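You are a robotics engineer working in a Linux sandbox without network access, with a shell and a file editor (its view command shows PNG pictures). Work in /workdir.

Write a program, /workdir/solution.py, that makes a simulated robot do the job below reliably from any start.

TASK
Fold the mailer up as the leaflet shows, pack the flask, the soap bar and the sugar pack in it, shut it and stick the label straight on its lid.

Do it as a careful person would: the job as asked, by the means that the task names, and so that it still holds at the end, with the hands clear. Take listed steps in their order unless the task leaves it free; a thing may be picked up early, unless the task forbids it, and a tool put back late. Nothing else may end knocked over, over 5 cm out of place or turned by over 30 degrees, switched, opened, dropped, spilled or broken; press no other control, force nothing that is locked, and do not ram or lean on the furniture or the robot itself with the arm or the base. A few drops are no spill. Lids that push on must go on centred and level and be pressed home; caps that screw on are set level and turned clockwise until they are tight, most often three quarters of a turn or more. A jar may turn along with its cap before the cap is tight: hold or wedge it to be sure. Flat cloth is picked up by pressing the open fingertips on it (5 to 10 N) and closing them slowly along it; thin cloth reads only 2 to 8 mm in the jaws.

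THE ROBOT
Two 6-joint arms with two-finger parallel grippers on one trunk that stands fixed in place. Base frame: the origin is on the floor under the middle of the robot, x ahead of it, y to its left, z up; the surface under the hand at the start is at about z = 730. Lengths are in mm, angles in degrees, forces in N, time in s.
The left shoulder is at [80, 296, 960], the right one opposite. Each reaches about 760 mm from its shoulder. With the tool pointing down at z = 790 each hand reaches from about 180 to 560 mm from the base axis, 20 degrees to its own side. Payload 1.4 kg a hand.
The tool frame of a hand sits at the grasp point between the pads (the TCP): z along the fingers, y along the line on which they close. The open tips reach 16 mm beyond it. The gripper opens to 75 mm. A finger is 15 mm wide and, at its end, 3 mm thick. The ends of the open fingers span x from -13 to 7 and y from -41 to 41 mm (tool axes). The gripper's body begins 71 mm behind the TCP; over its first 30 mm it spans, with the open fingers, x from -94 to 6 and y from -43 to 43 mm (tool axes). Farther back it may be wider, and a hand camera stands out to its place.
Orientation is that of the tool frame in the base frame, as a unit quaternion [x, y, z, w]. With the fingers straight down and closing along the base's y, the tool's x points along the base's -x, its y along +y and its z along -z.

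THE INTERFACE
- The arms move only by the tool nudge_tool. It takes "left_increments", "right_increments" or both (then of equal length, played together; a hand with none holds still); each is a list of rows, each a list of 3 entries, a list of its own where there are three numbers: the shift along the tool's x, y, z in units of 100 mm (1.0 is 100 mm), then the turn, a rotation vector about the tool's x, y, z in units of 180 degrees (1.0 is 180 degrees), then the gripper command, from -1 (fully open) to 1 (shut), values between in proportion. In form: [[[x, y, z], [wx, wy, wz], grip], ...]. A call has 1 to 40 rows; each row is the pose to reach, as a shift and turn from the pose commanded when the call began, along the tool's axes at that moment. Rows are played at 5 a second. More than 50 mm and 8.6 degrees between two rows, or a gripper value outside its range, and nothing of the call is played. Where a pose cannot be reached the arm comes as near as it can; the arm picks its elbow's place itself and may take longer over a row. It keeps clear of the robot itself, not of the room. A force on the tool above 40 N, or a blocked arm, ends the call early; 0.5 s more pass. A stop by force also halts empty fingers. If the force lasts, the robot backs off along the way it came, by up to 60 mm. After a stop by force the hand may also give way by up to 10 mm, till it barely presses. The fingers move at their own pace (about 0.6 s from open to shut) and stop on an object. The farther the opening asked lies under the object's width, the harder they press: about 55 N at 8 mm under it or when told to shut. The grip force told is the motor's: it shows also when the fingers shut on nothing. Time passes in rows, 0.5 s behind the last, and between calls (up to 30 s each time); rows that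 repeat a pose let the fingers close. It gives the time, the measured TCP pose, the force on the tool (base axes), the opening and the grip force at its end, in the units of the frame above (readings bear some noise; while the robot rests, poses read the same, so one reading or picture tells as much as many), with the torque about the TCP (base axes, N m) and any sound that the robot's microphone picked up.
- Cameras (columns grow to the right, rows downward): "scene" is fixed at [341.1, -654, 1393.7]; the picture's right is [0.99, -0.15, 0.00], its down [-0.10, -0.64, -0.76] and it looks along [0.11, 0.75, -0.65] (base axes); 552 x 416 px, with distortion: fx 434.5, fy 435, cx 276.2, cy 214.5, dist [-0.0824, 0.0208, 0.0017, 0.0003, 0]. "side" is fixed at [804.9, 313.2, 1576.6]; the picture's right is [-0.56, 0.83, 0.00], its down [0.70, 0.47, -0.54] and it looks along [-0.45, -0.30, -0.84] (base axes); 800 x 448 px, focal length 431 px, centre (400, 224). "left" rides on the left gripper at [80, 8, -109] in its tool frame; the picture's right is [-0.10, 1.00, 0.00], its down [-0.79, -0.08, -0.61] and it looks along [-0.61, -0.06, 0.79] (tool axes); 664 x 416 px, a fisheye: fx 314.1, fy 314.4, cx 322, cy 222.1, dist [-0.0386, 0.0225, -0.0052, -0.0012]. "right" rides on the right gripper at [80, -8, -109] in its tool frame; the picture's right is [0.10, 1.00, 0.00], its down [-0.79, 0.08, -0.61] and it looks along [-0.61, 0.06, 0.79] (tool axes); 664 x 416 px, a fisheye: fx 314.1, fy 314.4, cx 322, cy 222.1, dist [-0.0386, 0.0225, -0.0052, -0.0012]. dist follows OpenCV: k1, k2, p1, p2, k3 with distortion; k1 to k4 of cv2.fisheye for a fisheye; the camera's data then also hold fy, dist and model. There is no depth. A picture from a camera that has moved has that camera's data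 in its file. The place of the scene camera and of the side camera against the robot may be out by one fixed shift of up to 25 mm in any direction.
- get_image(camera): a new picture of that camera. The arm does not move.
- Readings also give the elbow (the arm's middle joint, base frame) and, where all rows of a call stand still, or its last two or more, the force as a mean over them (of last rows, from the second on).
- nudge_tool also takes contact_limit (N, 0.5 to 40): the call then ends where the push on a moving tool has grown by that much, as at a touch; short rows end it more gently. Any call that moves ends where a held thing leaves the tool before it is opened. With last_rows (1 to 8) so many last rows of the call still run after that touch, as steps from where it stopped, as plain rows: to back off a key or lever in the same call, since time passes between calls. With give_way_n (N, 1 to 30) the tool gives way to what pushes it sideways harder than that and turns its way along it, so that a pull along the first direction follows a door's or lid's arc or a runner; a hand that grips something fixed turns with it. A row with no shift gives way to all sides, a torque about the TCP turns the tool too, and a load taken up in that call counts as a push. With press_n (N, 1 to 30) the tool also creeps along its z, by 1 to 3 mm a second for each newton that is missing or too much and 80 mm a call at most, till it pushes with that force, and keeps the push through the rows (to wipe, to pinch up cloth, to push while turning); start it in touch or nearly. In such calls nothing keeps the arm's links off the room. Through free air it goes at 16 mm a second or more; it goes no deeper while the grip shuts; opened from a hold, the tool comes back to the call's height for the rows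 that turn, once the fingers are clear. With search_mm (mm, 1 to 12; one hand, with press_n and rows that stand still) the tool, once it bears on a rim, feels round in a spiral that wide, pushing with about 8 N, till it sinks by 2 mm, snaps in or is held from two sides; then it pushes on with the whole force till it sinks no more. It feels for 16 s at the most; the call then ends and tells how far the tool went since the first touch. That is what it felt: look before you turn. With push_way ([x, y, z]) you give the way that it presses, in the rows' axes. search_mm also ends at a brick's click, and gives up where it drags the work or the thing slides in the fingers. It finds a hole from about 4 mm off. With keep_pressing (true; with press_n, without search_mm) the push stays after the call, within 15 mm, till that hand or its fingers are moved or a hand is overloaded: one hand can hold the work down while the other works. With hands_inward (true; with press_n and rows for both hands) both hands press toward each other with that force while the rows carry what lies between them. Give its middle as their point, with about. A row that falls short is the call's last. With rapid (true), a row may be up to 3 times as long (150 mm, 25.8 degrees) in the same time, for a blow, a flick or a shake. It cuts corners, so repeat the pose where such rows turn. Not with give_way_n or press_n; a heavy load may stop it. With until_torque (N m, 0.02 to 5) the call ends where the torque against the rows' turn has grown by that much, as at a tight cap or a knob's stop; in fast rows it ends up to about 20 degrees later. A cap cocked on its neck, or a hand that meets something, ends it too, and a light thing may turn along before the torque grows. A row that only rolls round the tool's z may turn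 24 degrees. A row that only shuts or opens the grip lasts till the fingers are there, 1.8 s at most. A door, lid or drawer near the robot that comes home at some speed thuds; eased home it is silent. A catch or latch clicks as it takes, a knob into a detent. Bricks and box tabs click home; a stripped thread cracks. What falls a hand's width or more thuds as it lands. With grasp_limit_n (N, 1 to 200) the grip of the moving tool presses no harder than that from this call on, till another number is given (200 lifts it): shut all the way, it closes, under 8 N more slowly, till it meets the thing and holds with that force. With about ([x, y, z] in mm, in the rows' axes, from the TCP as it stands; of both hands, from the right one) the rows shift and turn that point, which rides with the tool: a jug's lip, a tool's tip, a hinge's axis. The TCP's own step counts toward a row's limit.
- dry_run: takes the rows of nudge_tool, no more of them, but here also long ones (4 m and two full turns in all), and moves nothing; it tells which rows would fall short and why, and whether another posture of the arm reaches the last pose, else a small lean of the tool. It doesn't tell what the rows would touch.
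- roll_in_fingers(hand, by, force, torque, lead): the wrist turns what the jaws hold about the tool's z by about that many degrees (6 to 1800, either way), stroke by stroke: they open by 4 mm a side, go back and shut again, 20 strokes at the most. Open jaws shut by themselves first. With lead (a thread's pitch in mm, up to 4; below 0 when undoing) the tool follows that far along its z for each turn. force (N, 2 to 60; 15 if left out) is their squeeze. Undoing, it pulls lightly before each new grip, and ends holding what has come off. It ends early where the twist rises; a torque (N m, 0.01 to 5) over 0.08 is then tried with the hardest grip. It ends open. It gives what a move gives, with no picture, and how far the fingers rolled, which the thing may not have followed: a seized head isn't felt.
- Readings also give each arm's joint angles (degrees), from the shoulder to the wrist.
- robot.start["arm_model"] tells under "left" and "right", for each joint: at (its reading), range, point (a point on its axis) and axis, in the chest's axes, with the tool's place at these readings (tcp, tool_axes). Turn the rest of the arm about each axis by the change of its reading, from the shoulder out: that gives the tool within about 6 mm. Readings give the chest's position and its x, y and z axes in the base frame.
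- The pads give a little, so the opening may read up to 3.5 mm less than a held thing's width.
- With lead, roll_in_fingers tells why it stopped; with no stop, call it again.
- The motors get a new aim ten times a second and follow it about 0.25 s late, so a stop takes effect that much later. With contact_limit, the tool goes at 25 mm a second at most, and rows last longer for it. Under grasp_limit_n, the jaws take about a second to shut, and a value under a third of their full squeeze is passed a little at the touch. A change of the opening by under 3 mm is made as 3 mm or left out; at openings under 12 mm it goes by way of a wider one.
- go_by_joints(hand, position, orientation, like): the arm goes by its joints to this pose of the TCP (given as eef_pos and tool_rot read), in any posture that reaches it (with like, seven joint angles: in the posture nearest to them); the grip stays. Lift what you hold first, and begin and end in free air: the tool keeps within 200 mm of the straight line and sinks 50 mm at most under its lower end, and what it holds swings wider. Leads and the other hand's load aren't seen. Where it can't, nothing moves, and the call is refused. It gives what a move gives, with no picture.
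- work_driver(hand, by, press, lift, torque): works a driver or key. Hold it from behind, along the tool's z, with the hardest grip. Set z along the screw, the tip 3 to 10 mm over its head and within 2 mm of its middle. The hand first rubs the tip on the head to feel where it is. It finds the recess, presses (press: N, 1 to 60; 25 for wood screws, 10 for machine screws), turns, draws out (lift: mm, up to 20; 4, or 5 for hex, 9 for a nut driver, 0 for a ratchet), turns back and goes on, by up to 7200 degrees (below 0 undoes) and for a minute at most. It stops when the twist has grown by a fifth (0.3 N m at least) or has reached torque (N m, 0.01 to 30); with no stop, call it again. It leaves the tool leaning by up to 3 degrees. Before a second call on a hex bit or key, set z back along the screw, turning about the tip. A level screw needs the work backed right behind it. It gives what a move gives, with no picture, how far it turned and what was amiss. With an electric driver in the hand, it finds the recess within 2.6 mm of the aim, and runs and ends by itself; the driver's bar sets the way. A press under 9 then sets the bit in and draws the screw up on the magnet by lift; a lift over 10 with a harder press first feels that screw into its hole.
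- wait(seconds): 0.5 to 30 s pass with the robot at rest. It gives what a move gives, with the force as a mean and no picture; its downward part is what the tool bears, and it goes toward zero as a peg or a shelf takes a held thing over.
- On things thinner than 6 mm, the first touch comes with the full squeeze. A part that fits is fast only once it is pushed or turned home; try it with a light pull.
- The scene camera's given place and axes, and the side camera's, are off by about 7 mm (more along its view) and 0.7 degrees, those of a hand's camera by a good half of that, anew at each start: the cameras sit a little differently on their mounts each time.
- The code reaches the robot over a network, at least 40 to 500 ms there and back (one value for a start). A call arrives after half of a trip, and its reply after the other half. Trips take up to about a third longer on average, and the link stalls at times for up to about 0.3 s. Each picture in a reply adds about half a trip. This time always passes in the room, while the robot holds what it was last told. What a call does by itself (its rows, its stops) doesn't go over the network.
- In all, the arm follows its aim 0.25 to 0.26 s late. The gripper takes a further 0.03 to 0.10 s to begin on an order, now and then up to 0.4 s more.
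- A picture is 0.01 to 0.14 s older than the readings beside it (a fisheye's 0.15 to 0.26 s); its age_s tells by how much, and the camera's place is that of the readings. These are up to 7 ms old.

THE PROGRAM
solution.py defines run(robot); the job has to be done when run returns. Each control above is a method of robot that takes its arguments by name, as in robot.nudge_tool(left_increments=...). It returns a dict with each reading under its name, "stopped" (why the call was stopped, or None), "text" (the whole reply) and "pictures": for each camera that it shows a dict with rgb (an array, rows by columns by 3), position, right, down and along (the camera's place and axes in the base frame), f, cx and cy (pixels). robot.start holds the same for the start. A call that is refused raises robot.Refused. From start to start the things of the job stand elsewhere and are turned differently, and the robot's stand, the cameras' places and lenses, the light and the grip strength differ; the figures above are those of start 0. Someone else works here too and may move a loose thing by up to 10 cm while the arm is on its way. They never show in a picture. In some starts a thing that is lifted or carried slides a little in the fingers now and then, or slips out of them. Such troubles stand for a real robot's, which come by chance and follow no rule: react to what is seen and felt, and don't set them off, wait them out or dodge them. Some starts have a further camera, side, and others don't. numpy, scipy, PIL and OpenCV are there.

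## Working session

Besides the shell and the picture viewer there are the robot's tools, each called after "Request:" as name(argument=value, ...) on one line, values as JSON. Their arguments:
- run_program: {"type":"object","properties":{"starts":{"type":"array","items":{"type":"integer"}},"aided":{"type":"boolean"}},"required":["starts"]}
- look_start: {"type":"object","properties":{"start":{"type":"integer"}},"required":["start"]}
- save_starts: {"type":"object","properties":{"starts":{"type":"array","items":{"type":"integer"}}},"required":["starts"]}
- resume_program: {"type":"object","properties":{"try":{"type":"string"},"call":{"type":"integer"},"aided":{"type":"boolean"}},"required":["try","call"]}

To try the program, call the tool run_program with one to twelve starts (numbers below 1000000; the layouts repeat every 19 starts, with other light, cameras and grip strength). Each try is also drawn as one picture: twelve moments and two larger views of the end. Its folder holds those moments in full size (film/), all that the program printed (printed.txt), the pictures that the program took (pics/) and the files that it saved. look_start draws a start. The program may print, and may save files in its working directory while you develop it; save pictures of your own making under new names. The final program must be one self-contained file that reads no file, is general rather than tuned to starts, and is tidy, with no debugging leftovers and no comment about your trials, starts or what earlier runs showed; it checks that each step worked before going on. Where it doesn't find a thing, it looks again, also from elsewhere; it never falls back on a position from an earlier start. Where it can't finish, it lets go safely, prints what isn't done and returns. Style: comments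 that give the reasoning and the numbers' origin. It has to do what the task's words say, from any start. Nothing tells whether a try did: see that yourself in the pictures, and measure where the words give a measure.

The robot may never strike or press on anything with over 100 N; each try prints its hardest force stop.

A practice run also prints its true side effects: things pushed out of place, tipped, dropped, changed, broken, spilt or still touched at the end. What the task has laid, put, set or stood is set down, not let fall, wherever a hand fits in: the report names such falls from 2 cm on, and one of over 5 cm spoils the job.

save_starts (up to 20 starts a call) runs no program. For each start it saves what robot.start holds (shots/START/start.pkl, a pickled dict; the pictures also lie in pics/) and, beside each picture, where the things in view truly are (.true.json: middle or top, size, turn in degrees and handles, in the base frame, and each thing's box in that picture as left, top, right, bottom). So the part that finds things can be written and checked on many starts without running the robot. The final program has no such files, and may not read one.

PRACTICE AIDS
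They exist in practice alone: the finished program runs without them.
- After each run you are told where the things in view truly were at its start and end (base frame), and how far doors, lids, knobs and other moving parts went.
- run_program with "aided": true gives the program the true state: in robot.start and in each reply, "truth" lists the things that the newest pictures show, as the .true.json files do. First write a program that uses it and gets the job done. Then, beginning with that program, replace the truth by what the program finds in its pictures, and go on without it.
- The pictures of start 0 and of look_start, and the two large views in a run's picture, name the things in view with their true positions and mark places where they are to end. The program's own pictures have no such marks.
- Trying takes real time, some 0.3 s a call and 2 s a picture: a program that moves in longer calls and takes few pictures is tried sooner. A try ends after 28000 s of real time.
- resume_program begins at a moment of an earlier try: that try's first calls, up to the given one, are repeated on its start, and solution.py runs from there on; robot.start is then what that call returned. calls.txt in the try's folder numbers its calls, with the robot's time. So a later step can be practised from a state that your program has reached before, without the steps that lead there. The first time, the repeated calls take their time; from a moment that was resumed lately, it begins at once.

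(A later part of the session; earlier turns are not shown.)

View /workdir/v/a.png

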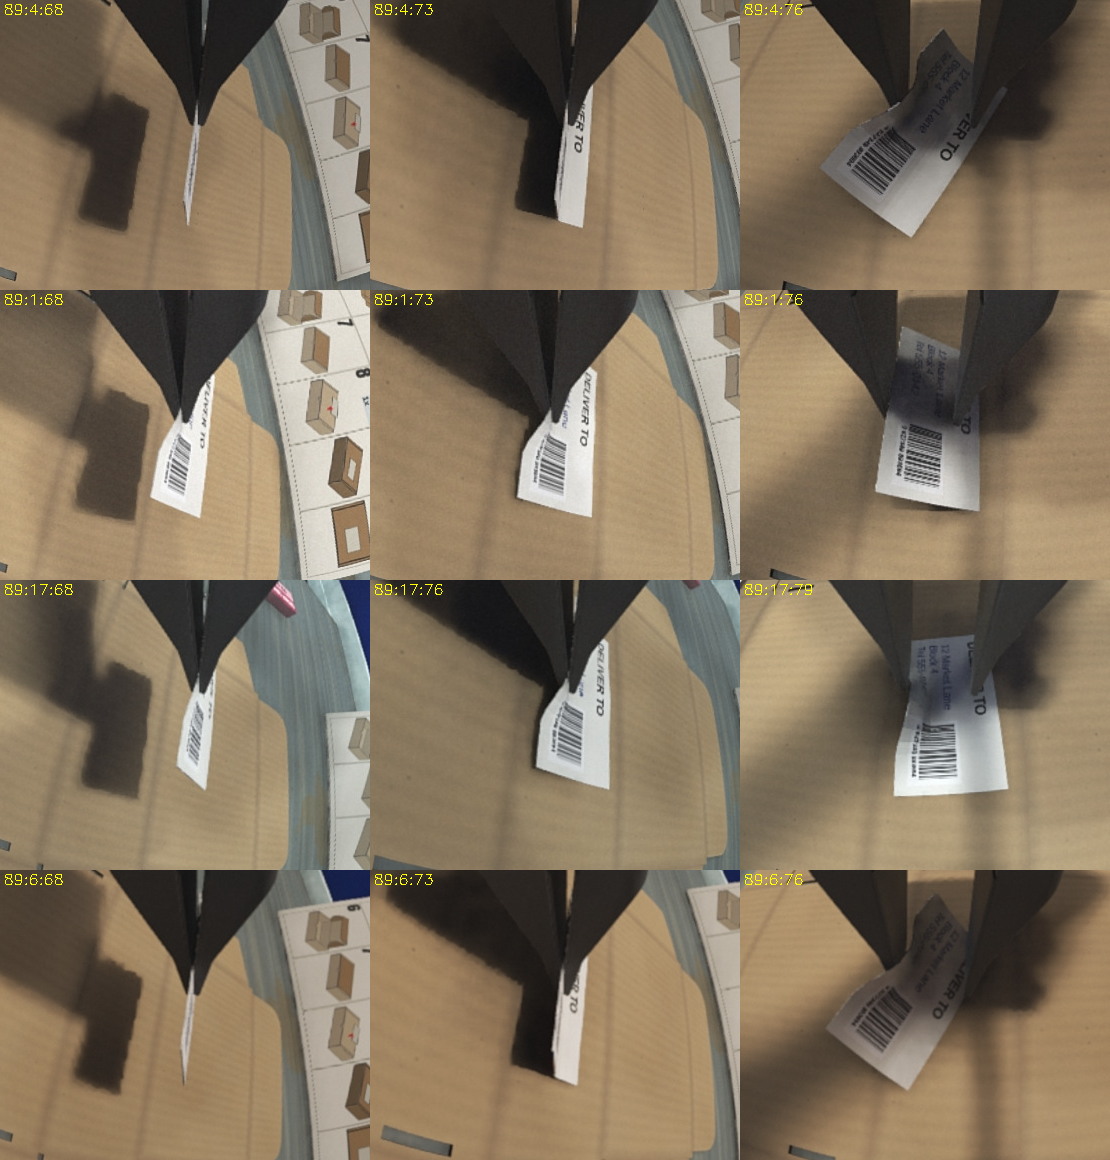

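```bash
cd /workdir && export OMP_NUM_THREADS=1 && python3 - <<'EOF'
import sys; sys.path.insert(0,'tools')
from ed import *
put('pack','    def pinning_pose(','    def choose_label_grip','''    def pinning_pose(self, grip, opening):
        """The hand leaning back a little, so that the upper fingertip stands on the laid label."""
        return self.laying_pose(grip, -opening * cos(8), opening * sin(8), opening, -8)

''')
sub('pack','''(self.laying_pose(grip, 0, 3, 22), 22),
                     (self.pinning_pose(grip, 28), 28), (self.pinning_pose(grip, 56), 56)]''','''(self.laying_pose(grip, 0, 3), 0),
                     (self.pinning_pose(grip, 0), 0), (self.pinning_pose(grip, 45), 45)]''')
put('pack','    def straighten_label(','    def find_label','''    def lay_label(self, hand, grip):
        """Let the far edge touch first, and lift it again if it lies askew: it does not stick before it is pressed.
        The label would swing about on the lower finger, to which it sticks, so the upper one pins it down before the jaws open."""
        self.swivel = 0
        self.approach(hand, lambda: self.laying_pose(grip, 7, 70))
        self.creep(hand, self.laying_pose(grip, 7, 25), 30 * UP)
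        for tries_left in (2, 1, 0):
            self.go(hand, self.laying_pose(grip, 2, 12), self.laying_pose(grip, 0, 4), speed=4)
            askew = edge_turn(self.picture(hand), self.far_edge())
            if abs(askew) < 2.2 or not tries_left:
                break
            self.go(hand, self.laying_pose(grip, 7, 35), speed=4)
            self.swivel = np.clip(self.swivel - askew, -14, 14)
            self.go(hand, self.laying_pose(grip, 7, 25), speed=4)
        self.unload()
        self.go(hand, self.laying_pose(grip, 0, 3), push=-2.5 * UP)
        self.go(hand, self.laying_pose(grip, 0, 2, 0, 20), self.pinning_pose(grip, 0), push=-4 * UP, speed=6)
        for opening in (0, 45):
            self.go(hand, self.pinning_pose(grip, opening), opening=[opening], push=-7 * UP, speed=4, hold=4)
        self.go(hand, self.here(hand))
        self.go(hand, self.laying_pose(grip, -45, 30, 45, 15), speed=8)

''')
EOF
python3 tools/build.py lab && tools/mocks.sh 0 3 6 13; for n in 0 3 6 13; do echo $n $(grep -h "\] label \|FAIL\|wrong\|Error\|mock" /tmp/mock/$n.txt); done
```

```text
0 [56] wrong -6 [58] label 0 50 0 1 mock ok, calls 92, 2 s
3 [56] wrong 6 [58] label 0 50 0 1 mock ok, calls 91, 2 s
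6 [56] wrong 0 [58] label 0 23 0 1 mock ok, calls 91, 2 s
13 [56] wrong -6 [58] label 0 23 0 1 mock ok, calls 91, 2 s
```

Request:
run_program(starts=[1,3,4,6,7,13,17], aided=true)

```text
start 1: the program ran to its end; ended at 194 s after 83 calls; force stops 0; side effects: none; picture: runs/090_start1/film.png
truly, at the start (base frame, mm): mailer middle [359.0, 7.0, 731.0], turned -103.0 degrees; flask middle [289.0, 307.0, 740.0], turned -63.0 degrees; mailer inside top [363.0, 6.0, 733.0], turned -103.0 degrees; soap bar middle [563.0, 183.0, 740.0], turned 19.0 degrees; sugar pack middle [430.0, 386.0, 740.0], turned -178.0 degrees; label middle [481.0, -375.0, 805.0], turned -118.0 degrees; mailer right front ear middle [243.0, -96.0, 731.0], turned to -0.0 degrees (shut 90.0, open 0.0); mailer front wall middle [271.0, 27.0, 731.0], turned to 0.0 degrees (shut 90.0, open 0.0); mailer right outer wall middle [328.0, -125.0, 731.0], turned to -0.0 degrees (shut 90.0, open 0.0); mailer right wall top middle [320.0, -159.0, 731.0], turned to 0.0 degrees (shut 90.0, open 0.0); mailer left front ear middle [301.0, 150.0, 731.0], turned to -0.0 degrees (shut 90.0, open 0.0); mailer left inner wall middle [406.0, 205.0, 731.0], turned to 0.0 degrees (shut 90.0, open 0.0); mailer left wall top middle [398.0, 172.0, 731.0], turned to 0.0 degrees (shut 90.0, open 0.0); mailer right inner wall middle [312.0, -192.0, 731.0], turned to 0.0 degrees (shut 90.0, open 0.0); mailer left outer wall middle [390.0, 138.0, 731.0], turned to -0.0 degrees (shut 90.0, open 0.0); mailer right back ear middle [417.0, -137.0, 731.0], turned to 0.0 degrees (shut 90.0, open 0.0)
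truly, at the end (base frame, mm): mailer middle [357.0, 9.0, 732.0], turned -104.0 degrees; flask middle [289.0, 307.0, 740.0], turned -63.0 degrees; mailer inside top [361.0, 8.0, 733.0], turned -104.0 degrees; soap bar middle [563.0, 183.0, 740.0], turned 19.0 degrees; sugar pack middle [430.0, 386.0, 740.0], turned -178.0 degrees; label middle [440.0, -27.0, 734.0], turned -102.0 degrees; mailer right inner wall middle [306.0, -189.0, 732.0], turned to -0.0 degrees (shut 90.0, open 0.0); label feeder middle [534.0, -403.0, 767.0], turned -118.0 degrees; mailer left inner wall middle [408.0, 207.0, 732.0], turned to -0.0 degrees (shut 90.0, open 0.0); mailer right wall top middle [315.0, -155.0, 732.0], turned to -0.0 degrees (shut 90.0, open 0.0); mailer left wall top middle [399.0, 174.0, 732.0], turned to -0.0 degrees (shut 90.0, open 0.0); mailer left front ear middle [302.0, 154.0, 732.0], turned to 0.0 degrees (shut 90.0, open 0.0); mailer right outer wall middle [324.0, -122.0, 732.0], turned to 0.1 degrees (shut 90.0, open 0.0); mailer left outer wall middle [391.0, 140.0, 732.0], turned to 0.0 degrees (shut 90.0, open 0.0); mailer right back ear middle [412.0, -135.0, 732.0], turned to 0.2 degrees (shut 90.0, open 0.0); mailer right front ear middle [239.0, -91.0, 732.0], turned to 0.2 degrees (shut 90.0, open 0.0)
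truly, parts that move: mailer right front ear turns from 90 (shut) to 0 (open) degrees: -0 at the start, -0 to 0.2 on the way, 0.2 at the end; mailer front wall turns from 90 (shut) to 0 (open) degrees: 0 at the start, 0 to 0 on the way, 0 at the end; mailer right outer wall turns from 90 (shut) to 0 (open) degrees: -0 at the start, -0 to 0.2 on the way, 0.1 at the end; mailer right wall top turns from 90 (shut) to 0 (open) degrees: 0 at the start, 0 to 0 on the way, -0 at the end; mailer left front ear turns from 90 (shut) to 0 (open) degrees: -0 at the start, -0 to -0 on the way, 0 at the end; mailer left inner wall turns from 90 (shut) to 0 (open) degrees: 0 at the start, 0 to 0 on the way, -0 at the end; mailer left wall top turns from 90 (shut) to 0 (open) degrees: 0 at the start, 0 to 0 on the way, -0 at the end; mailer right inner wall turns from 90 (shut) to 0 (open) degrees: 0 at the start, 0 to 0 on the way, -0 at the end

start 3: the program ran to its end; ended at 214 s after 87 calls; force stops 0; side effects: none; picture: runs/090_start3/film.png
truly, at the start (base frame, mm): mailer middle [279.0, 22.0, 731.0], turned -87.0 degrees; flask middle [273.0, 367.0, 740.0], turned 125.0 degrees; mailer inside top [283.0, 22.0, 733.0], turned -87.0 degrees; soap bar middle [460.0, 218.0, 740.0], turned -92.0 degrees; sugar pack middle [591.0, 226.0, 740.0], turned -151.0 degrees; label middle [549.0, -324.0, 805.0], turned -121.0 degrees; mailer right outer wall middle [287.0, -113.0, 731.0], turned to 0.0 degrees (shut 90.0, open 0.0); mailer right back ear middle [376.0, -99.0, 731.0], turned to 0.0 degrees (shut 90.0, open 0.0); mailer right wall top middle [289.0, -148.0, 731.0], turned to -0.0 degrees (shut 90.0, open 0.0); mailer right inner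 wall middle [291.0, -182.0, 732.0], turned to 0.0 degrees (shut 90.0, open 0.0); mailer left back ear middle [361.0, 153.0, 731.0], turned to 0.0 degrees (shut 90.0, open 0.0); mailer left wall top middle [269.0, 192.0, 731.0], turned to -0.0 degrees (shut 90.0, open 0.0); mailer left inner wall middle [267.0, 226.0, 732.0], turned to 0.0 degrees (shut 90.0, open 0.0); mailer left outer wall middle [271.0, 157.0, 731.0], turned to 0.0 degrees (shut 90.0, open 0.0); mailer right front ear middle [198.0, -109.0, 731.0], turned to -0.0 degrees (shut 90.0, open 0.0); mailer back wall middle [370.0, 27.0, 731.0], turned to -0.0 degrees (shut 90.0, open 0.0)
truly, at the end (base frame, mm): mailer middle [282.0, 25.0, 732.0], turned -87.0 degrees; flask middle [273.0, 367.0, 740.0], turned 125.0 degrees; mailer inside top [286.0, 25.0, 733.0], turned -87.0 degrees; soap bar middle [460.0, 221.0, 740.0], turned -91.0 degrees; sugar pack middle [591.0, 226.0, 740.0], turned -151.0 degrees; label middle [368.0, 15.0, 734.0], turned -85.0 degrees; mailer left inner wall middle [270.0, 229.0, 732.0], turned to -0.0 degrees (shut 90.0, open 0.0); mailer left wall top middle [272.0, 194.0, 732.0], turned to -0.0 degrees (shut 90.0, open 0.0); mailer right inner wall middle [293.0, -179.0, 732.0], turned to -0.0 degrees (shut 90.0, open 0.0); mailer left outer wall middle [274.0, 160.0, 732.0], turned to 0.1 degrees (shut 90.0, open 0.0); mailer left back ear middle [363.0, 156.0, 732.0], turned to 0.1 degrees (shut 90.0, open 0.0); mailer right wall top middle [291.0, -145.0, 732.0], turned to -0.0 degrees (shut 90.0, open 0.0); mailer left front ear middle [185.0, 146.0, 732.0], turned to 0.1 degrees (shut 90.0, open 0.0); label feeder middle [600.0, -355.0, 767.0], turned -121.0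 degrees; mailer left lid wing middle [455.0, 150.0, 732.0], turned to 0.1 degrees (shut 90.0, open 0.0); mailer right outer wall middle [289.0, -110.0, 732.0], turned to 0.0 degrees (shut 90.0, open 0.0)
truly, parts that move: mailer right outer wall turns from 90 (shut) to 0 (open) degrees: 0 at the start, 0 to 0 on the way, 0 at the end; mailer right back ear turns from 90 (shut) to 0 (open) degrees: 0 at the start, 0 to 0.1 on the way, 0.1 at the end; mailer right wall top turns from 90 (shut) to 0 (open) degrees: -0 at the start, -0 to -0 on the way, -0 at the end; mailer right inner wall turns from 90 (shut) to 0 (open) degrees: 0 at the start, 0 to 0 on the way, -0 at the end; mailer left back ear turns from 90 (shut) to 0 (open) degrees: 0 at the start, 0 to 0.1 on the way, 0.1 at the end; mailer left wall top turns from 90 (shut) to 0 (open) degrees: -0 at the start, -0 to -0 on the way, -0 at the end; mailer left inner wall turns from 90 (shut) to 0 (open) degrees: 0 at the start, 0 to 0 on the way, -0 at the end; mailer left outer wall turns from 90 (shut) to 0 (open) degrees: 0 at the start, 0 to 0.1 on the way, 0.1 at the end

start 4: the program ran to its end; ended at 197 s after 83 calls; force stops 0; side effects: none; picture: runs/090_start4/film.png
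truly, at the start (base frame, mm): mailer middle [370.0, -72.0, 731.0], turned -112.0 degrees; flask middle [427.0, 319.0, 740.0], turned -148.0 degrees; mailer inside top [373.0, -74.0, 733.0], turned -112.0 degrees; soap bar middle [370.0, 218.0, 740.0], turned -178.0 degrees; sugar pack middle [587.0, 138.0, 740.0], turned 60.0 degrees; label middle [586.0, -353.0, 805.0], turned -101.0 degrees; mailer left inner wall middle [445.0, 118.0, 731.0], turned to 0.0 degrees (shut 90.0, open 0.0); mailer left wall top middle [432.0, 86.0, 731.0], turned to 0.0 degrees (shut 90.0, open 0.0); mailer left front ear middle [333.0, 78.0, 731.0], turned to -0.0 degrees (shut 90.0, open 0.0); mailer left outer wall middle [420.0, 53.0, 731.0], turned to -0.0 degrees (shut 90.0, open 0.0); mailer left back ear middle [499.0, 12.0, 731.0], turned to 0.0 degrees (shut 90.0, open 0.0); mailer right inner wall middle [294.0, -262.0, 731.0], turned to 0.0 degrees (shut 90.0, open 0.0); mailer front wall middle [286.0, -39.0, 731.0], turned to 0.0 degrees (shut 90.0, open 0.0); mailer right wall top middle [307.0, -230.0, 731.0], turned to 0.0 degrees (shut 90.0, open 0.0); mailer right outer wall middle [320.0, -198.0, 731.0], turned to -0.0 degrees (shut 90.0, open 0.0); mailer right back ear middle [406.0, -222.0, 731.0], turned to 0.0 degrees (shut 90.0, open 0.0)
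truly, at the end (base frame, mm): mailer middle [374.0, -75.0, 732.0], turned -111.0 degrees; flask middle [427.0, 319.0, 740.0], turned -148.0 degrees; mailer inside top [378.0, -77.0, 733.0], turned -111.0 degrees; soap bar middle [370.0, 218.0, 740.0], turned -178.0 degrees; sugar pack middle [587.0, 138.0, 740.0], turned 60.0 degrees; label middle [447.0, -115.0, 734.0], turned -112.0 degrees; mailer right inner wall middle [300.0, -265.0, 732.0], turned to -0.0 degrees (shut 90.0, open 0.0); mailer right wall top middle [312.0, -233.0, 732.0], turned to -0.0 degrees (shut 90.0, open 0.0); mailer right outer wall middle [325.0, -201.0, 732.0], turned to 0.0 degrees (shut 90.0, open 0.0); mailer right back ear middle [411.0, -225.0, 732.0], turned to 0.0 degrees (shut 90.0, open 0.0); mailer right lid wing middle [500.0, -248.0, 732.0], turned to 0.0 degrees (shut 90.0, open 0.0); mailer right front ear middle [245.0, -160.0, 732.0], turned to 0.0 degrees (shut 90.0, open 0.0); mailer left inner wall middle [449.0, 115.0, 732.0], turned to -0.0 degrees (shut 90.0, open 0.0); label feeder middle [645.0, -365.0, 767.0], turned -101.0 degrees; mailer back wall middle [459.0, -108.0, 731.0], turned to -0.0 degrees (shut 90.0, open 0.0); mailer left front ear middle [337.0, 75.0, 732.0], turned to 0.0 degrees (shut 90.0, open 0.0)
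truly, parts that move: mailer left inner wall turns from 90 (shut) to 0 (open) degrees: 0 at the start, 0 to 0 on the way, -0 at the end; mailer left wall top turns from 90 (shut) to 0 (open) degrees: 0 at the start, 0 to 0 on the way, 0 at the end; mailer left front ear turns from 90 (shut) to 0 (open) degrees: -0 at the start, -0 to -0 on the way, 0 at the end; mailer left outer wall turns from 90 (shut) to 0 (open) degrees: -0 at the start, -0 to -0 on the way, 0 at the end; mailer left back ear turns from 90 (shut) to 0 (open) degrees: 0 at the start, 0 to 0 on the way, 0 at the end; mailer right inner wall turns from 90 (shut) to 0 (open) degrees: 0 at the start, 0 to 0 on the way, -0 at the end; mailer front wall turns from 90 (shut) to 0 (open) degrees: 0 at the start, 0 to 0 on the way, -0 at the end; mailer right wall top turns from 90 (shut) to 0 (open) degrees: 0 at the start, 0 to 0 on the way, -0 at the end

start 6: the program ran to its end; ended at 220 s after 87 calls; force stops 0; side effects: none; picture: runs/090_start6/film.png
truly, at the start (base frame, mm): mailer middle [334.0, -68.0, 731.0], turned -99.0 degrees; flask middle [465.0, 206.0, 740.0], turned -18.0 degrees; mailer inside top [338.0, -68.0, 733.0], turned -99.0 degrees; soap bar middle [653.0, 300.0, 740.0], turned 170.0 degrees; sugar pack middle [236.0, 383.0, 740.0], turned 83.0 degrees; label middle [301.0, -401.0, 805.0], turned -102.0 degrees; mailer right outer wall middle [313.0, -201.0, 731.0], turned to -0.0 degrees (shut 90.0, open 0.0); mailer front wall middle [245.0, -54.0, 731.0], turned to 0.0 degrees (shut 90.0, open 0.0); mailer right front ear middle [226.0, -179.0, 731.0], turned to -0.0 degrees (shut 90.0, open 0.0); mailer right wall top middle [308.0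, -236.0, 731.0], turned to 0.0 degrees (shut 90.0, open 0.0); mailer right back ear middle [402.0, -206.0, 731.0], turned to 0.0 degrees (shut 90.0, open 0.0); mailer back wall middle [423.0, -82.0, 731.0], turned to -0.0 degrees (shut 90.0, open 0.0); mailer left inner wall middle [365.0, 134.0, 731.0], turned to 0.0 degrees (shut 90.0, open 0.0); mailer right inner wall middle [302.0, -269.0, 731.0], turned to 0.0 degrees (shut 90.0, open 0.0); mailer left wall top middle [360.0, 100.0, 731.0], turned to 0.0 degrees (shut 90.0, open 0.0); mailer left outer wall middle [355.0, 66.0, 731.0], turned to -0.0 degrees (shut 90.0, open 0.0)
truly, at the end (base frame, mm): mailer middle [335.0, -70.0, 732.0], turned -94.0 degrees; flask middle [465.0, 206.0, 740.0], turned -18.0 degrees; mailer inside top [339.0, -70.0, 733.0], turned -94.0 degrees; soap bar middle [653.0, 300.0, 740.0], turned 170.0 degrees; sugar pack middle [236.0, 383.0, 740.0], turned 83.0 degrees; label middle [421.0, -93.0, 734.0], turned -97.0 degrees; label feeder middle [360.0, -413.0, 767.0], turned -102.0 degrees; mailer right inner wall middle [320.0, -274.0, 732.0], turned to 0.0 degrees (shut 90.0, open 0.0); mailer right wall top middle [322.0, -239.0, 732.0], turned to 0.0 degrees (shut 90.0, open 0.0); mailer right outer wall middle [325.0, -205.0, 732.0], turned to 0.1 degrees (shut 90.0, open 0.0); mailer right back ear middle [414.0, -202.0, 732.0], turned to 0.1 degrees (shut 90.0, open 0.0); mailer right front ear middle [236.0, -189.0, 732.0], turned to 0.0 degrees (shut 90.0, open 0.0); mailer left inner wall middle [350.0, 134.0, 732.0], turned to 0.0 degrees (shut 90.0, open 0.0); mailer right lid wing middle [506.0, -198.0, 732.0], turned to 0.1 degrees (shut 90.0, open 0.0); mailer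 left wall top middle [347.0, 99.0, 732.0], turned to 0.0 degrees (shut 90.0, open 0.0); mailer left outer wall middle [345.0, 65.0, 732.0], turned to 0.4 degrees (shut 90.0, open 0.0)
truly, parts that move: mailer right outer wall turns from 90 (shut) to 0 (open) degrees: -0 at the start, -0 to 0.1 on the way, 0.1 at the end; mailer front wall turns from 90 (shut) to 0 (open) degrees: 0 at the start, 0 to 0 on the way, 0 at the end; mailer right front ear turns from 90 (shut) to 0 (open) degrees: -0 at the start, -0 to -0 on the way, 0 at the end; mailer right wall top turns from 90 (shut) to 0 (open) degrees: 0 at the start, 0 to 0 on the way, 0 at the end; mailer right back ear turns from 90 (shut) to 0 (open) degrees: 0 at the start, 0 to 0.1 on the way, 0.1 at the end; mailer back wall turns from 90 (shut) to 0 (open) degrees: -0 at the start, -0 to -0 on the way, 0 at the end; mailer left inner wall turns from 90 (shut) to 0 (open) degrees: 0 at the start, 0 to 0 on the way, 0 at the end; mailer right inner wall turns from 90 (shut) to 0 (open) degrees: 0 at the start, 0 to 0 on the way, 0 at the end

start 7: the program ran to its end; ended at 211 s after 87 calls; force stops 0; side effects: none; picture: runs/090_start7/film.png
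truly, at the start (base frame, mm): mailer middle [311.0, -53.0, 731.0], turned -98.0 degrees; flask middle [297.0, 385.0, 740.0], turned 133.0 degrees; mailer inside top [315.0, -53.0, 733.0], turned -98.0 degrees; soap bar middle [556.0, 238.0, 740.0], turned 155.0 degrees; sugar pack middle [401.0, 263.0, 740.0], turned 10.0 degrees; label middle [304.0, -356.0, 805.0], turned -110.0 degrees; mailer back wall middle [401.0, -66.0, 731.0], turned to -0.0 degrees (shut 90.0, open 0.0); mailer front wall middle [222.0, -40.0, 731.0], turned to 0.0 degrees (shut 90.0, open 0.0); mailer right outer wall middle [292.0, -187.0, 731.0], turned to -0.0 degrees (shut 90.0, open 0.0); mailer right back ear middle [382.0, -190.0, 731.0], turned to 0.0 degrees (shut 90.0, open 0.0); mailer right front ear middle [205.0, -165.0, 731.0], turned to -0.0 degrees (shut 90.0, open 0.0); mailer left outer wall middle [330.0, 81.0, 731.0], turned to -0.0 degrees (shut 90.0, open 0.0); mailer right wall top middle [287.0, -221.0, 731.0], turned to 0.0 degrees (shut 90.0, open 0.0); mailer left back ear middle [417.0, 59.0, 731.0], turned to 0.0 degrees (shut 90.0, open 0.0); mailer lid middle [489.0, -78.0, 731.0], turned to -0.0 degrees (shut 90.0, open 0.0); mailer left front ear middle [241.0, 85.0, 731.0], turned to -0.0 degrees (shut 90.0, open 0.0)
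truly, at the end (base frame, mm): mailer middle [314.0, -54.0, 732.0], turned -97.0 degrees; flask middle [297.0, 385.0, 740.0], turned 133.0 degrees; mailer inside top [318.0, -54.0, 733.0], turned -97.0 degrees; soap bar middle [556.0, 238.0, 740.0], turned 155.0 degrees; sugar pack middle [401.0, 263.0, 740.0], turned 10.0 degrees; label middle [402.0, -79.0, 734.0], turned -95.0 degrees; label feeder middle [360.0, -377.0, 767.0], turned -110.0 degrees; mailer right inner wall middle [288.0, -256.0, 732.0], turned to -0.0 degrees (shut 90.0, open 0.0); mailer right wall top middle [293.0, -222.0, 732.0], turned to -0.0 degrees (shut 90.0, open 0.0); mailer right outer wall middle [297.0, -188.0, 732.0], turned to 0.0 degrees (shut 90.0, open 0.0); mailer right back ear middle [387.0, -190.0, 732.0], turned to 0.0 degrees (shut 90.0, open 0.0); mailer right front ear middle [210.0, -167.0, 732.0], turned to 0.0 degrees (shut 90.0, open 0.0); mailer left inner wall middle [341.0, 149.0, 732.0], turned to -0.0 degrees (shut 90.0, open 0.0); mailer right lid wing middle [478.0, -191.0, 732.0], turned to 0.0 degrees (shut 90.0, open 0.0); mailer left wall top middle [336.0, 115.0, 732.0], turned to -0.0 degrees (shut 90.0, open 0.0); mailer left outer wall middle [332.0, 80.0, 732.0], turned to 0.0 degrees (shut 90.0, open 0.0)
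truly, parts that move: mailer back wall turns from 90 (shut) to 0 (open) degrees: -0 at the start, -0 to -0 on the way, -0 at the end; mailer front wall turns from 90 (shut) to 0 (open) degrees: 0 at the start, 0 to 0 on the way, -0 at the end; mailer right outer wall turns from 90 (shut) to 0 (open) degrees: -0 at the start, -0 to -0 on the way, 0 at the end; mailer right back ear turns from 90 (shut) to 0 (open) degrees: 0 at the start, 0 to 0 on the way, 0 at the end; mailer right front ear turns from 90 (shut) to 0 (open) degrees: -0 at the start, -0 to -0 on the way, 0 at the end; mailer left outer wall turns from 90 (shut) to 0 (open) degrees: -0 at the start, -0 to -0 on the way, 0 at the end; mailer right wall top turns from 90 (shut) to 0 (open) degrees: 0 at the start, 0 to 0 on the way, -0 at the end; mailer left back ear turns from 90 (shut) to 0 (open) degrees: 0 at the start, 0 to 0 on the way, 0 at the end

start 13: the program ran to its end; ended at 203 s after 83 calls; force stops 0; side effects: none; picture: runs/090_start13/film.png
truly, at the start (base frame, mm): mailer middle [283.0, -17.0, 731.0], turned -114.0 degrees; flask middle [287.0, 398.0, 740.0], turned -154.0 degrees; mailer inside top [287.0, -19.0, 733.0], turned -114.0 degrees; soap bar middle [598.0, 385.0, 740.0], turned 64.0 degrees; sugar pack middle [529.0, 215.0, 740.0], turned -71.0 degrees; label middle [279.0, -311.0, 805.0], turned -106.0 degrees; mailer back wall middle [366.0, -54.0, 731.0], turned to -0.0 degrees (shut 90.0, open 0.0); mailer right back ear middle [313.0, -169.0, 731.0], turned to 0.0 degrees (shut 90.0, open 0.0); mailer right outer wall middle [228.0, -141.0, 731.0], turned to -0.0 degrees (shut 90.0, open 0.0); mailer lid middle [447.0, -90.0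, 731.0], turned to -0.0 degrees (shut 90.0, open 0.0); mailer right wall top middle [214.0, -173.0, 731.0], turned to 0.0 degrees (shut 90.0, open 0.0); mailer left inner wall middle [366.0, 169.0, 731.0], turned to 0.0 degrees (shut 90.0, open 0.0); mailer right lid wing middle [401.0, -196.0, 731.0], turned to 0.0 degrees (shut 90.0, open 0.0); mailer front wall middle [200.0, 19.0, 731.0], turned to 0.0 degrees (shut 90.0, open 0.0); mailer left back ear middle [416.0, 62.0, 731.0], turned to 0.0 degrees (shut 90.0, open 0.0); mailer left wall top middle [352.0, 138.0, 731.0], turned to 0.0 degrees (shut 90.0, open 0.0)
truly, at the end (base frame, mm): mailer middle [283.0, -17.0, 732.0], turned -114.0 degrees; flask middle [287.0, 398.0, 740.0], turned -154.0 degrees; mailer inside top [287.0, -19.0, 733.0], turned -114.0 degrees; soap bar middle [598.0, 385.0, 740.0], turned 64.0 degrees; sugar pack middle [529.0, 215.0, 740.0], turned -71.0 degrees; label middle [361.0, -63.0, 734.0], turned -113.0 degrees; label feeder middle [336.0, -327.0, 767.0], turned -106.0 degrees; mailer right inner wall middle [201.0, -204.0, 732.0], turned to -0.0 degrees (shut 90.0, open 0.0); mailer right back ear middle [314.0, -169.0, 732.0], turned to 0.2 degrees (shut 90.0, open 0.0); mailer right lid wing middle [402.0, -195.0, 732.0], turned to 0.1 degrees (shut 90.0, open 0.0); mailer left inner wall middle [365.0, 169.0, 732.0], turned to -0.0 degrees (shut 90.0, open 0.0); mailer right wall top middle [215.0, -173.0, 732.0], turned to -0.0 degrees (shut 90.0, open 0.0); mailer left wall top middle [352.0, 138.0, 732.0], turned to -0.0 degrees (shut 90.0, open 0.0); mailer right outer wall middle [229.0, -141.0, 732.0], turned to 0.2 degrees (shut 90.0, open 0.0); mailer left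 front ear middle [252.0, 134.0, 732.0], turned to -0.0 degrees (shut 90.0, open 0.0); mailer left outer wall middle [338.0, 106.0, 732.0], turned to 0.1 degrees (shut 90.0, open 0.0)
truly, parts that move: mailer back wall turns from 90 (shut) to 0 (open) degrees: -0 at the start, -0 to -0 on the way, 0 at the end; mailer right back ear turns from 90 (shut) to 0 (open) degrees: 0 at the start, 0 to 0.2 on the way, 0.2 at the end; mailer right outer wall turns from 90 (shut) to 0 (open) degrees: -0 at the start, -0 to 0.2 on the way, 0.2 at the end; mailer lid turns from 90 (shut) to 0 (open) degrees: -0 at the start, -0 to -0 on the way, 0 at the end; mailer right wall top turns from 90 (shut) to 0 (open) degrees: 0 at the start, 0 to 0 on the way, -0 at the end; mailer left inner wall turns from 90 (shut) to 0 (open) degrees: 0 at the start, 0 to 0 on the way, -0 at the end; mailer right lid wing turns from 90 (shut) to 0 (open) degrees: 0 at the start, 0 to 0.1 on the way, 0.1 at the end; mailer front wall turns from 90 (shut) to 0 (open) degrees: 0 at the start, 0 to 0 on the way, -0 at the end

start 17: the program ran to its end; ended at 221 s after 83 calls; force stops 0; side effects: none; picture: runs/090_start17/film.png
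truly, at the start (base frame, mm): mailer middle [272.0, 58.0, 731.0], turned -86.0 degrees; flask middle [428.0, 362.0, 740.0], turned -63.0 degrees; mailer inside top [276.0, 58.0, 733.0], turned -86.0 degrees; soap bar middle [545.0, 387.0, 740.0], turned -166.0 degrees; sugar pack middle [405.0, 496.0, 740.0], turned 137.0 degrees; label middle [462.0, -276.0, 805.0], turned -110.0 degrees; mailer right outer wall middle [282.0, -77.0, 731.0], turned to -0.0 degrees (shut 90.0, open 0.0); mailer front wall middle [182.0, 51.0, 731.0], turned to -0.0 degrees (shut 90.0, open 0.0); mailer back wall middle [362.0, 65.0, 731.0], turned to -0.0 degrees (shut 90.0, open 0.0); mailer right front ear middle [192.0, -75.0, 731.0], turned to -0.0 degrees (shut 90.0, open 0.0); mailer right wall top middle [284.0, -111.0, 731.0], turned to 0.0 degrees (shut 90.0, open 0.0); mailer right back ear middle [370.0, -61.0, 731.0], turned to 0.0 degrees (shut 90.0, open 0.0); mailer right inner wall middle [287.0, -146.0, 731.0], turned to 0.0 degrees (shut 90.0, open 0.0); mailer left inner wall middle [257.0, 262.0, 731.0], turned to 0.0 degrees (shut 90.0, open 0.0); mailer left outer wall middle [262.0, 193.0, 731.0], turned to -0.0 degrees (shut 90.0, open 0.0); mailer left wall top middle [259.0, 227.0, 731.0], turned to 0.0 degrees (shut 90.0, open 0.0)
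truly, at the end (base frame, mm): mailer middle [275.0, 56.0, 732.0], turned -86.0 degrees; flask middle [428.0, 362.0, 740.0], turned -63.0 degrees; mailer inside top [279.0, 56.0, 733.0], turned -86.0 degrees; soap bar middle [545.0, 387.0, 740.0], turned -166.0 degrees; sugar pack middle [405.0, 496.0, 740.0], turned 137.0 degrees; label middle [365.0, 53.0, 734.0], turned -85.0 degrees; mailer left inner wall middle [260.0, 259.0, 732.0], turned to -0.0 degrees (shut 90.0, open 0.0); mailer left wall top middle [263.0, 225.0, 732.0], turned to -0.0 degrees (shut 90.0, open 0.0); label feeder middle [518.0, -297.0, 767.0], turned -110.0 degrees; mailer left outer wall middle [265.0, 190.0, 732.0], turned to 0.1 degrees (shut 90.0, open 0.0); mailer left back ear middle [355.0, 188.0, 732.0], turned to 0.1 degrees (shut 90.0, open 0.0); mailer right inner wall middle [290.0, -148.0, 732.0], turned to -0.0 degrees (shut 90.0, open 0.0); mailer left lid wing middle [446.0, 184.0, 732.0], turned to 0.1 degrees (shut 90.0, open 0.0); mailer left front ear middle [177.0, 175.0, 732.0], turned to 0.0 degrees (shut 90.0, open 0.0); mailer right wall top middle [288.0, -114.0, 732.0], turned to 0.0 degrees (shut 90.0, open 0.0); mailer right outer wall middle [285.0, -79.0, 732.0], turned to 0.2 degrees (shut 90.0, open 0.0)
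truly, parts that move: mailer right outer wall turns from 90 (shut) to 0 (open) degrees: -0 at the start, -0 to 0.2 on the way, 0.2 at the end; mailer front wall turns from 90 (shut) to 0 (open) degrees: -0 at the start, -0 to -0 on the way, -0 at the end; mailer back wall turns from 90 (shut) to 0 (open) degrees: -0 at the start, -0 to -0 on the way, 0 at the end; mailer right front ear turns from 90 (shut) to 0 (open) degrees: -0 at the start, -0 to 0.2 on the way, 0.2 at the end; mailer right wall top turns from 90 (shut) to 0 (open) degrees: 0 at the start, 0 to 0 on the way, 0 at the end; mailer right back ear turns from 90 (shut) to 0 (open) degrees: 0 at the start, 0 to 0.2 on the way, 0.2 at the end; mailer right inner wall turns from 90 (shut) to 0 (open) degrees: 0 at the start, 0 to 0 on the way, -0 at the end; mailer left inner wall turns from 90 (shut) to 0 (open) degrees: 0 at the start, 0 to 0 on the way, -0 at the end
```

```bash
cd /workdir && export OMP_NUM_THREADS=1; sed -i 's/if w>50: break/if w>40: break/' /tmp/lb3.py; python3 /tmp/lb3.py 90; python3 /tmp/lp.py 90:6:73 90:6:77 90:6:86 90:7:73 90:7:77 90:7:86 90:4:73 90:4:82 90:13:82
```

```text
90:1 [58] label 0 50 0 1 [' wrong -6']
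 P68 |w0 -1,-7,41 h0 L-2,2,35 t41 y3 |w0 4,-7,21 h0 L3,-0,17 t40 y3 |w0 3,-12,3 h-0 L3,-1,7 t4 y3 P73 |w0 2,-11,1 h0 L3,-0,7 t2 y3 |w0 2,-8,0 h3 L3,0,8 t0 y2 |w0 2,-8,1 h3 L3,0,8 t0 y2 |w45 -0,-47,5 h1 L3,-1,1 t0 y2
90:3 [58] label 0 50 0 0.8 [' wrong 6']
 P68 |w0 -3,-5,41 h0 L-3,-1,36 t49 y-3 |w0 1,-6,22 h-0 L1,-3,19 t50 y-3 |w0 -1,-11,3 h0 L-0,-2,8 t13 y-3 P73 |w0 0,-4,35 h-0 L-1,-0,30 t37 y-3 |w0 4,-6,24 h3 L2,-2,19 t41 y0 |w0 4,-13,2 h3 L5,-4,7 t7 y0 P77 |w0 3,-13,1 h3 L2,-5,7 t5 y0 |w0 7,-12,-1 h1 L4,-4,8 t0 y1 |w0 5,-12,-1 h1 L4,-4,8 t0 y1 P85 P86
90:4 [58] label 0 50 0 1 [' wrong 0']
 P68 |w0 -1,-4,41 h-0 L-2,-2,37 t45 y0 |w0 -1,-6,24 h-0 L-1,-2,21 t45 y0 |w0 -3,-12,8 h-0 L-2,-4,11 t41 y0 P73 |w0 -2,-12,6 h-0 L-2,-5,10 t34 y0 |w0 -0,-15,-1 h-1 L1,-7,8 t0 y-1 |w0 -2,-14,-1 h-1 L1,-7,8 t0 y-1 P81 P82
90:6 [58] label 0 23 0 1 [' wrong 0']
 P68 |w0 -1,-6,43 h0 L-2,3,35 t47 y-3 |w0 4,-8,24 h0 L2,1,18 t42 y-3 |w0 4,-14,3 h-0 L3,-1,7 t5 y-4 P73 |w0 5,-11,33 h-1 L3,-1,35 t6 y-4 |w0 5,-12,21 h-0 L3,-1,24 t5 y-3 |w0 4,-14,4 h-1 L4,-1,7 t5 y-4 P77 |w0 5,-14,2 h-1 L4,-2,6 t3 y-3 |w0 7,-10,3 h-4 L5,-2,8 t0 y-3 |w0 5,-10,2 h-3 L5,-2,8 t0 y-3 P85 P86
90:7 [58] label 0 23 0 1 [' wrong 0']
 P68 |w0 -1,-6,40 h-0 L1,2,34 t47 y-10 |w0 -1,-6,26 h-0 L1,3,21 t42 y-10 |w0 -1,-12,4 h0 L1,-1,9 t11 y-10 P73 |w0 -3,-4,36 h-0 L-3,1,28 t47 y-10 |w0 2,-5,25 h3 L2,3,21 t41 y-7 |w0 2,-13,4 h4 L2,-2,9 t11 y-6 P77 |w0 3,-13,3 h4 L3,-3,8 t10 y-6 |w0 3,-8,4 h2 L2,0,11 t14 y4 |w0 1,-9,4 h3 L2,0,11 t14 y4 P85 P86
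90:13 [58] label 0 28 0 0.9 [' wrong -6']
 P68 |w0 -6,-7,44 h0 L-7,2,35 t48 y0 |w0 -2,-8,24 h0 L-2,3,16 t43 y0 |w0 -2,-13,4 h0 L-2,-0,6 t2 y0 P73 |w0 -1,-13,3 h-0 L-2,-1,6 t1 y0 |w0 -1,-7,4 h1 L-3,-0,8 t0 y1 |w0 -2,-8,4 h1 L-3,-0,8 t0 y1 P81 P82
90:17 [58] label 0 50 0 0.4 [' wrong -6']
 P68 |w0 -1,-5,44 h0 L-6,3,37 t43 y4 |w0 -1,-6,25 h0 L-5,3,18 t43 y4 |w0 -0,-12,4 h0 L-3,2,8 t5 y4 P73 |w0 1,-12,2 h0 L-3,3,7 t3 y4 |w0 -1,-8,-1 h0 L-4,3,8 t0 y1 |w0 -2,-10,-2 h1 L-3,3,8 t0 y1 P81 P82
```

View /workdir/v/a.png

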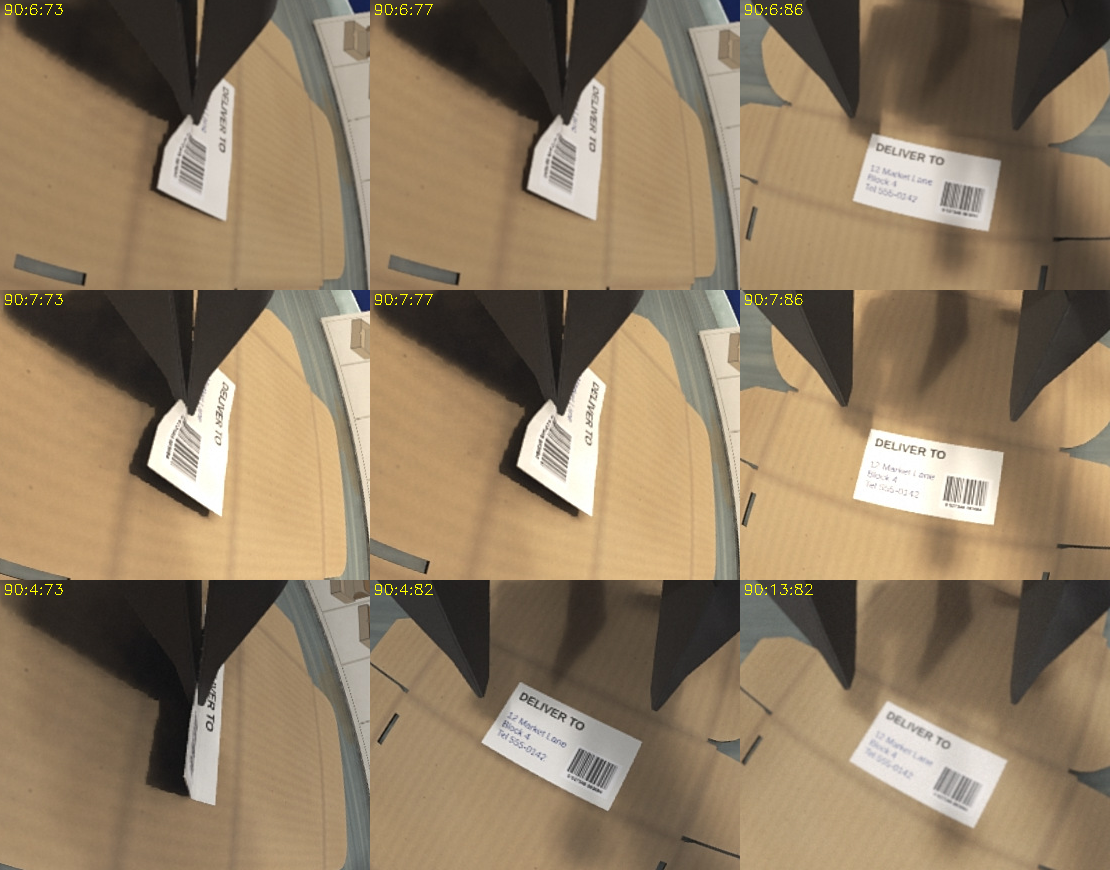

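```bash
cd /workdir && export OMP_NUM_THREADS=1 && python3 - <<'EOF'
import sys; sys.path.insert(0,'tools')
from ed import *
put('find','def edge_turn(','def find_anywhere(','')
put('pack','    def far_edge(','    def laying_pose(','')
sub('pack','''self.far_edge(self.swivel) @ pose([0, Y - 35, Z], R) @ pose(-self.lower_tip(grip, opening))''','''self.at(self.LABEL_SPOT + [0, Y - 12, Z], R, self.lower_tip(grip, opening))''')
put('pack','    def lay_label(','    def find_label','''    def lay_label(self, hand, grip):
        """Let the far edge touch first and lower the label on to the lid. It sticks to the lower finger and
        would swing about on it, so the upper one pins it down before the jaws open."""
        self.approach(hand, lambda: self.laying_pose(grip, 7, 70))
        self.creep(hand, self.laying_pose(grip, 7, 25), 30 * UP)
        self.go(hand, self.laying_pose(grip, 2, 12), self.laying_pose(grip, 0, 4), speed=4)
        self.unload()
        self.go(hand, self.laying_pose(grip, 0, 3), push=-2.5 * UP)
        self.go(hand, self.laying_pose(grip, 0, 2, 0, 20), self.pinning_pose(grip, 0), push=-4 * UP, speed=6)
        for opening in (0, 45):
            self.go(hand, self.pinning_pose(grip, opening), opening=[opening], push=-7 * UP, speed=4, hold=4)
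        self.go(hand, self.here(hand))
        self.go(hand, self.laying_pose(grip, -45, 30, 45, 15), speed=8)

''')
sub('pack','''    swivel = 0          # degrees by which the hand is turned to make up for a label that sits askew in it\n''','')
EOF
python3 tools/lg.py 88:37 56 1000 2>&1 | cut -c1-170 | awk -F'[][]' '$2>270' | head -150
```

```text
[284] look r 234  ri~64  M288,120,732 -72 riw=71
[284] DONE 6 raise_panel 8s
[284] site 362 89 -89 c0.0
[284] ck ear left left 0 1 1
[298] front panel left -55 1 30 45 0.7
[310] look l 169  fr~22  M371,87,731 -89 fw=5 lbe=95
[322] look l 172  fr~25  M370,88,732 -89 fw=12
[334] look l 163  fr~31  M370,87,732 -89 fw=31
[334] front panel left -28 1 30 45 0.8
[347] look l 157  fr~81  M370,88,732 -89 fw=74
[347] DONE 7 raise_panel 6s
[347] site 345 78 -89 c0.0
[347] front wall left 30 34 1
[358] front wall left -25 34 0.4
[370] look l 172  fr~84  M357,79,732 -88 fw=84
[370] DONE 8 straighten_front 2s
[370] site 352 80 -88 c0.0
[370] front wall right 72 34 1
[377] left front ear 90 30 0 0.9
[383] look l 283  lfe~99  M361,78,732 -89 fw=82 lfe=98
[383] left side 10 1
[394] look l 288  lo~37 lt~0 li~38  M360,78,732 -89 liw=41 low=37 lwt=-2
[408] look l 281  lo~25 lt~64 li~19 WRONG fr77/83 lt64/59 M359,78,732 -89 liw=25 low=21 lwt=59
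[410] DONE 9 crease_end 3s
[410] site 344 128 -88 c0.0
[413] find flas 0.82 [-2 0 0]
[413] flask left -90 0 1
[424] find flas 0.82 [-2 1 0]
[424] front wall left 65 34 1
[426] look l 266  WRONG li20/25 lt64/59 
[435] front wall left 72 34 1
[437] look l 274  WRONG li19/25 lt64/59 M353,127,732 -88
[441] right front ear 90 30 0 1
[447] look r 289  rfe~99 WRONG li18/25 lt64/59 M358,128,732 -88 rfe=99
[447] right side 18 1
[458] look r 261  ro~37 rt~0 ri~38  M358,127,732 -88 riw=40 row=35 rwt=-2
[458] right side 25 0.2
[466] ODD ['stopped in row 17 (right hand): the held thing left the tool; the comm']
[473] look r 264  ro~25 rt~64 ri~19 WRONG rt64/27 ri18/55 li18/26 lt64/59 M359,129,732 -88 riw=55 row=17 rwt=27
[475] DONE 10 crease_end 9s
[475] site 394 89 -91 c0.4
[475] front wall left 65 34 1
[491] look ls 519  WRONG rt64/27 ri18/55 li19/26 lt64/59 M374,91,732 -90
[492] right back ear -5 90 0.7
[494] look r 218  WRONG rt64/27 ri14/55 li18/26 lt64/59 
[500] look s 196  ba~51 rbe~90 WRONG rt64/27 ri14/54 li18/26 lt64/59 M386,91,731 -89 bw=50 rbe=91
[500] left back ear 41 90 0.3
[502] look l 159  WRONG rt64/27 ri14/54 li17/26 lt64/59 M387,91,731 -89
[511] look s 251  ba~88 lbe~90 WRONG rt64/27 ri14/54 li18/26 lt64/58 M394,90,732 -92 bw=87 lbe=91 low=19
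[511] right back ear 30 0.2
[522] left side 30 -5 1
[524] look l 103  WRONG rfe99/89 rt64/27 ri14/54 li18/26 lt64/58 M394,90,731 -93 rfe=89 row=11
[538] ODD ['heard: click, click']
[546] look r 140  ro~18 ri~25 WRONG rfe99/90 rt64/27 ri15/54 M393,85,731 -92 fw=88
[546] DONE 11 fold_body 15s
[546] site 368 54 -98 c10.9
[546] front wall left 30 34 1
[558] look ls 253  WRONG rfe99/90 rt64/27 ri14/54 M374,55,731 -97 lbe=90 lfe=90 liw=99 low=90 lwt=80
[558] rolled left side 10 30 35 0.9
[560] look l 145  WRONG rfe99/90 rt64/27 ri15/54 
[565] right side 30 -5 -0.6
[566] ODD ['right hand out of reach, approached as far as the arm can: row 29 (row']
[567] look r 81 off[-2 -2 0]  M373,55,731 -98
[582] ODD ['right hand out of reach, approached as far as the arm can: row 4 (row ']
[596] look r 129 off[-6 -0 1] ro~90 rt~80 ri~99 rfe~90 WRONG rfe99/89 ro50/89 rt48/34 ri63/72 M371,55,732 -99 fw=89 riw=72 rwt=34
[597] look r 132  ro~90 rt~80 ri~99 rfe~90 WRONG rfe99/89 ro51/89 rt48/34 ri61/72 
[598] look r 131  ro~90 rt~80 ri~99 rfe~90 WRONG rfe99/89 ro51/89 rt48/34 ri64/72 
[602] ODD ['right hand out of reach, approached as far as the arm can: row 28 (row']
[604] look r 66  WRONG rfe99/89 rt48/34 ri63/72 M371,55,732 -98 row=52
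[605] ODD ['right hand out of reach, approached as far as the arm can: row 1 (row ']
[636] look r 133  ro~90 rt~80 ri~99 rfe~90 WRONG rfe99/89 ro51/89 rt48/34 ri63/73 M369,53,732 -99
[637] look r 132  ro~90 rt~80 ri~99 rfe~90 WRONG rfe99/89 ro51/89 rt48/34 ri65/73 M369,54,732 -99
[638] look r 132  ro~90 rt~80 ri~99 rfe~90 WRONG rfe99/89 ro51/89 rt48/34 ri63/73 
[642] ODD ['right hand out of reach, approached as far as the arm can: row 29 (row']
[643] look r 72  WRONG rfe99/89 rt48/34 ri62/73 
[644] ODD ['right hand out of reach, approached as far as the arm can: row 1 (row ']
[675] look r 132  ro~90 rt~80 ri~99 rfe~90 WRONG rfe99/89 ro51/89 rt48/34 ri62/73 M369,53,732 -99
[676] look r 134  ro~90 rt~80 ri~99 rfe~90  
[677] look r 134  ro~90 rt~80 ri~99 rfe~90  
[681] ODD ['right hand out of reach, approached as far as the arm can: row 29 (row']
[682] look r 75  WRONG rfe99/89 rt48/34 ri60/73 
[683] ODD ['right hand out of reach, approached as far as the arm can: row 1 (row ']
[717] look r 134  ro~90 rt~80 ri~99 rfe~90 WRONG rfe99/89 ro51/89 rt48/35 ri62/73 M367,53,732 -99
[718] look r 136  ro~90 rt~80 ri~99 rfe~90  
[719] look r 132  ro~90 rt~80 ri~99 rfe~90  
[723] ODD ['right hand out of reach, approached as far as the arm can: row 29 (row']
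[725] look r 90  WRONG rfe99/89 rt48/35 ri60/73 M368,53,732 -99
[726] ODD ['right hand out of reach, approached as far as the arm can: row 1 (row ']
[762] look r 133  ro~90 rt~80 ri~99 rfe~90 WRONG rfe99/89 ro51/89 rt48/35 ri63/73 M367,52,732 -99 lwt=82
[763] look r 132  ro~90 rt~80 ri~99 rfe~90 WRONG rfe99/89 ro51/89 rt48/35 ri62/73 
[764] look r 136  ro~90 rt~80 ri~99 rfe~90  
[768] ODD ['right hand out of reach, approached as far as the arm can: row 29 (row']
[770] look r 93  WRONG rfe99/89 rt48/35 ri60/73 
[771] ODD ['right hand out of reach, approached as far as the arm can: row 1 (row ']
[808] look r 133  ro~90 rt~80 ri~99 rfe~90 WRONG rfe99/89 ro51/89 rt48/35 ri63/73 M367,53,732 -99
[809] look r 133  ro~90 rt~80 ri~99 rfe~90 WRONG rfe99/89 ro51/89 rt48/35 ri62/73 
[810] look r 128  ro~90 rt~80 ri~99 rfe~90 WRONG rfe99/89 ro51/89 rt48/35 ri63/73 
[810] Trouble with rolling the right side: the tabs of the right side do not click home
[821] look ls 388  rfe~99 rbe~92 ro~51 ri~63 WRONG rfe99/89 rt48/35 ri60/73 M367,53,731 -99
[826] look rs 378  rfe~99 rbe~92 ro~49 ri~60  
[826] site 373 203 -96 c0.1
[826] front wall left 30 34 1
[838] look ls 292  WRONG rfe99/89 rt48/35 ri59/73 M379,201,731 -96 liw=97
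[838] rolled left side 10 30 35 0.9
[845] right side 20 -20 0.5
[847] look r 141  WRONG rfe99/89 rt48/34 ri60/73 M379,204,731 -96
[874] look r 118  ro~90 rt~80 ri~99 rfe~90 WRONG rfe99/89 rt48/35 ri62/74 
[875] look r 113  ro~90 rt~80 ri~99 rfe~90 WRONG rfe99/89 rt48/35 ri63/74 
[876] look r 117  ro~90 rt~80 ri~99 rfe~90  
[879] look r 150  WRONG rfe99/89 rt48/35 ri61/74 
[906] look r 123  ro~90 rt~80 ri~99 rfe~90 WRONG rfe99/89 rt48/35 ri62/74 riw=74
[907] look r 121  ro~90 rt~80 ri~99 rfe~90  
[908] look r 115  ro~90 rt~80 ri~99 rfe~90  
[938] look r 124  ro~90 rt~80 ri~99 rfe~90  
[939] look r 124  ro~90 rt~80 ri~99 rfe~90 WRONG rfe99/89 rt48/35 ri63/74 
[940] look r 122  ro~90 rt~80 ri~99 rfe~90 WRONG rfe99/89 rt48/35 ri62/74 
[970] look r 124  ro~90 rt~80 ri~99 rfe~90  lwt=84
[971] look r 119  ro~90 rt~80 ri~99 rfe~90  
[972] look r 120  ro~90 rt~80 ri~99 rfe~90  
```

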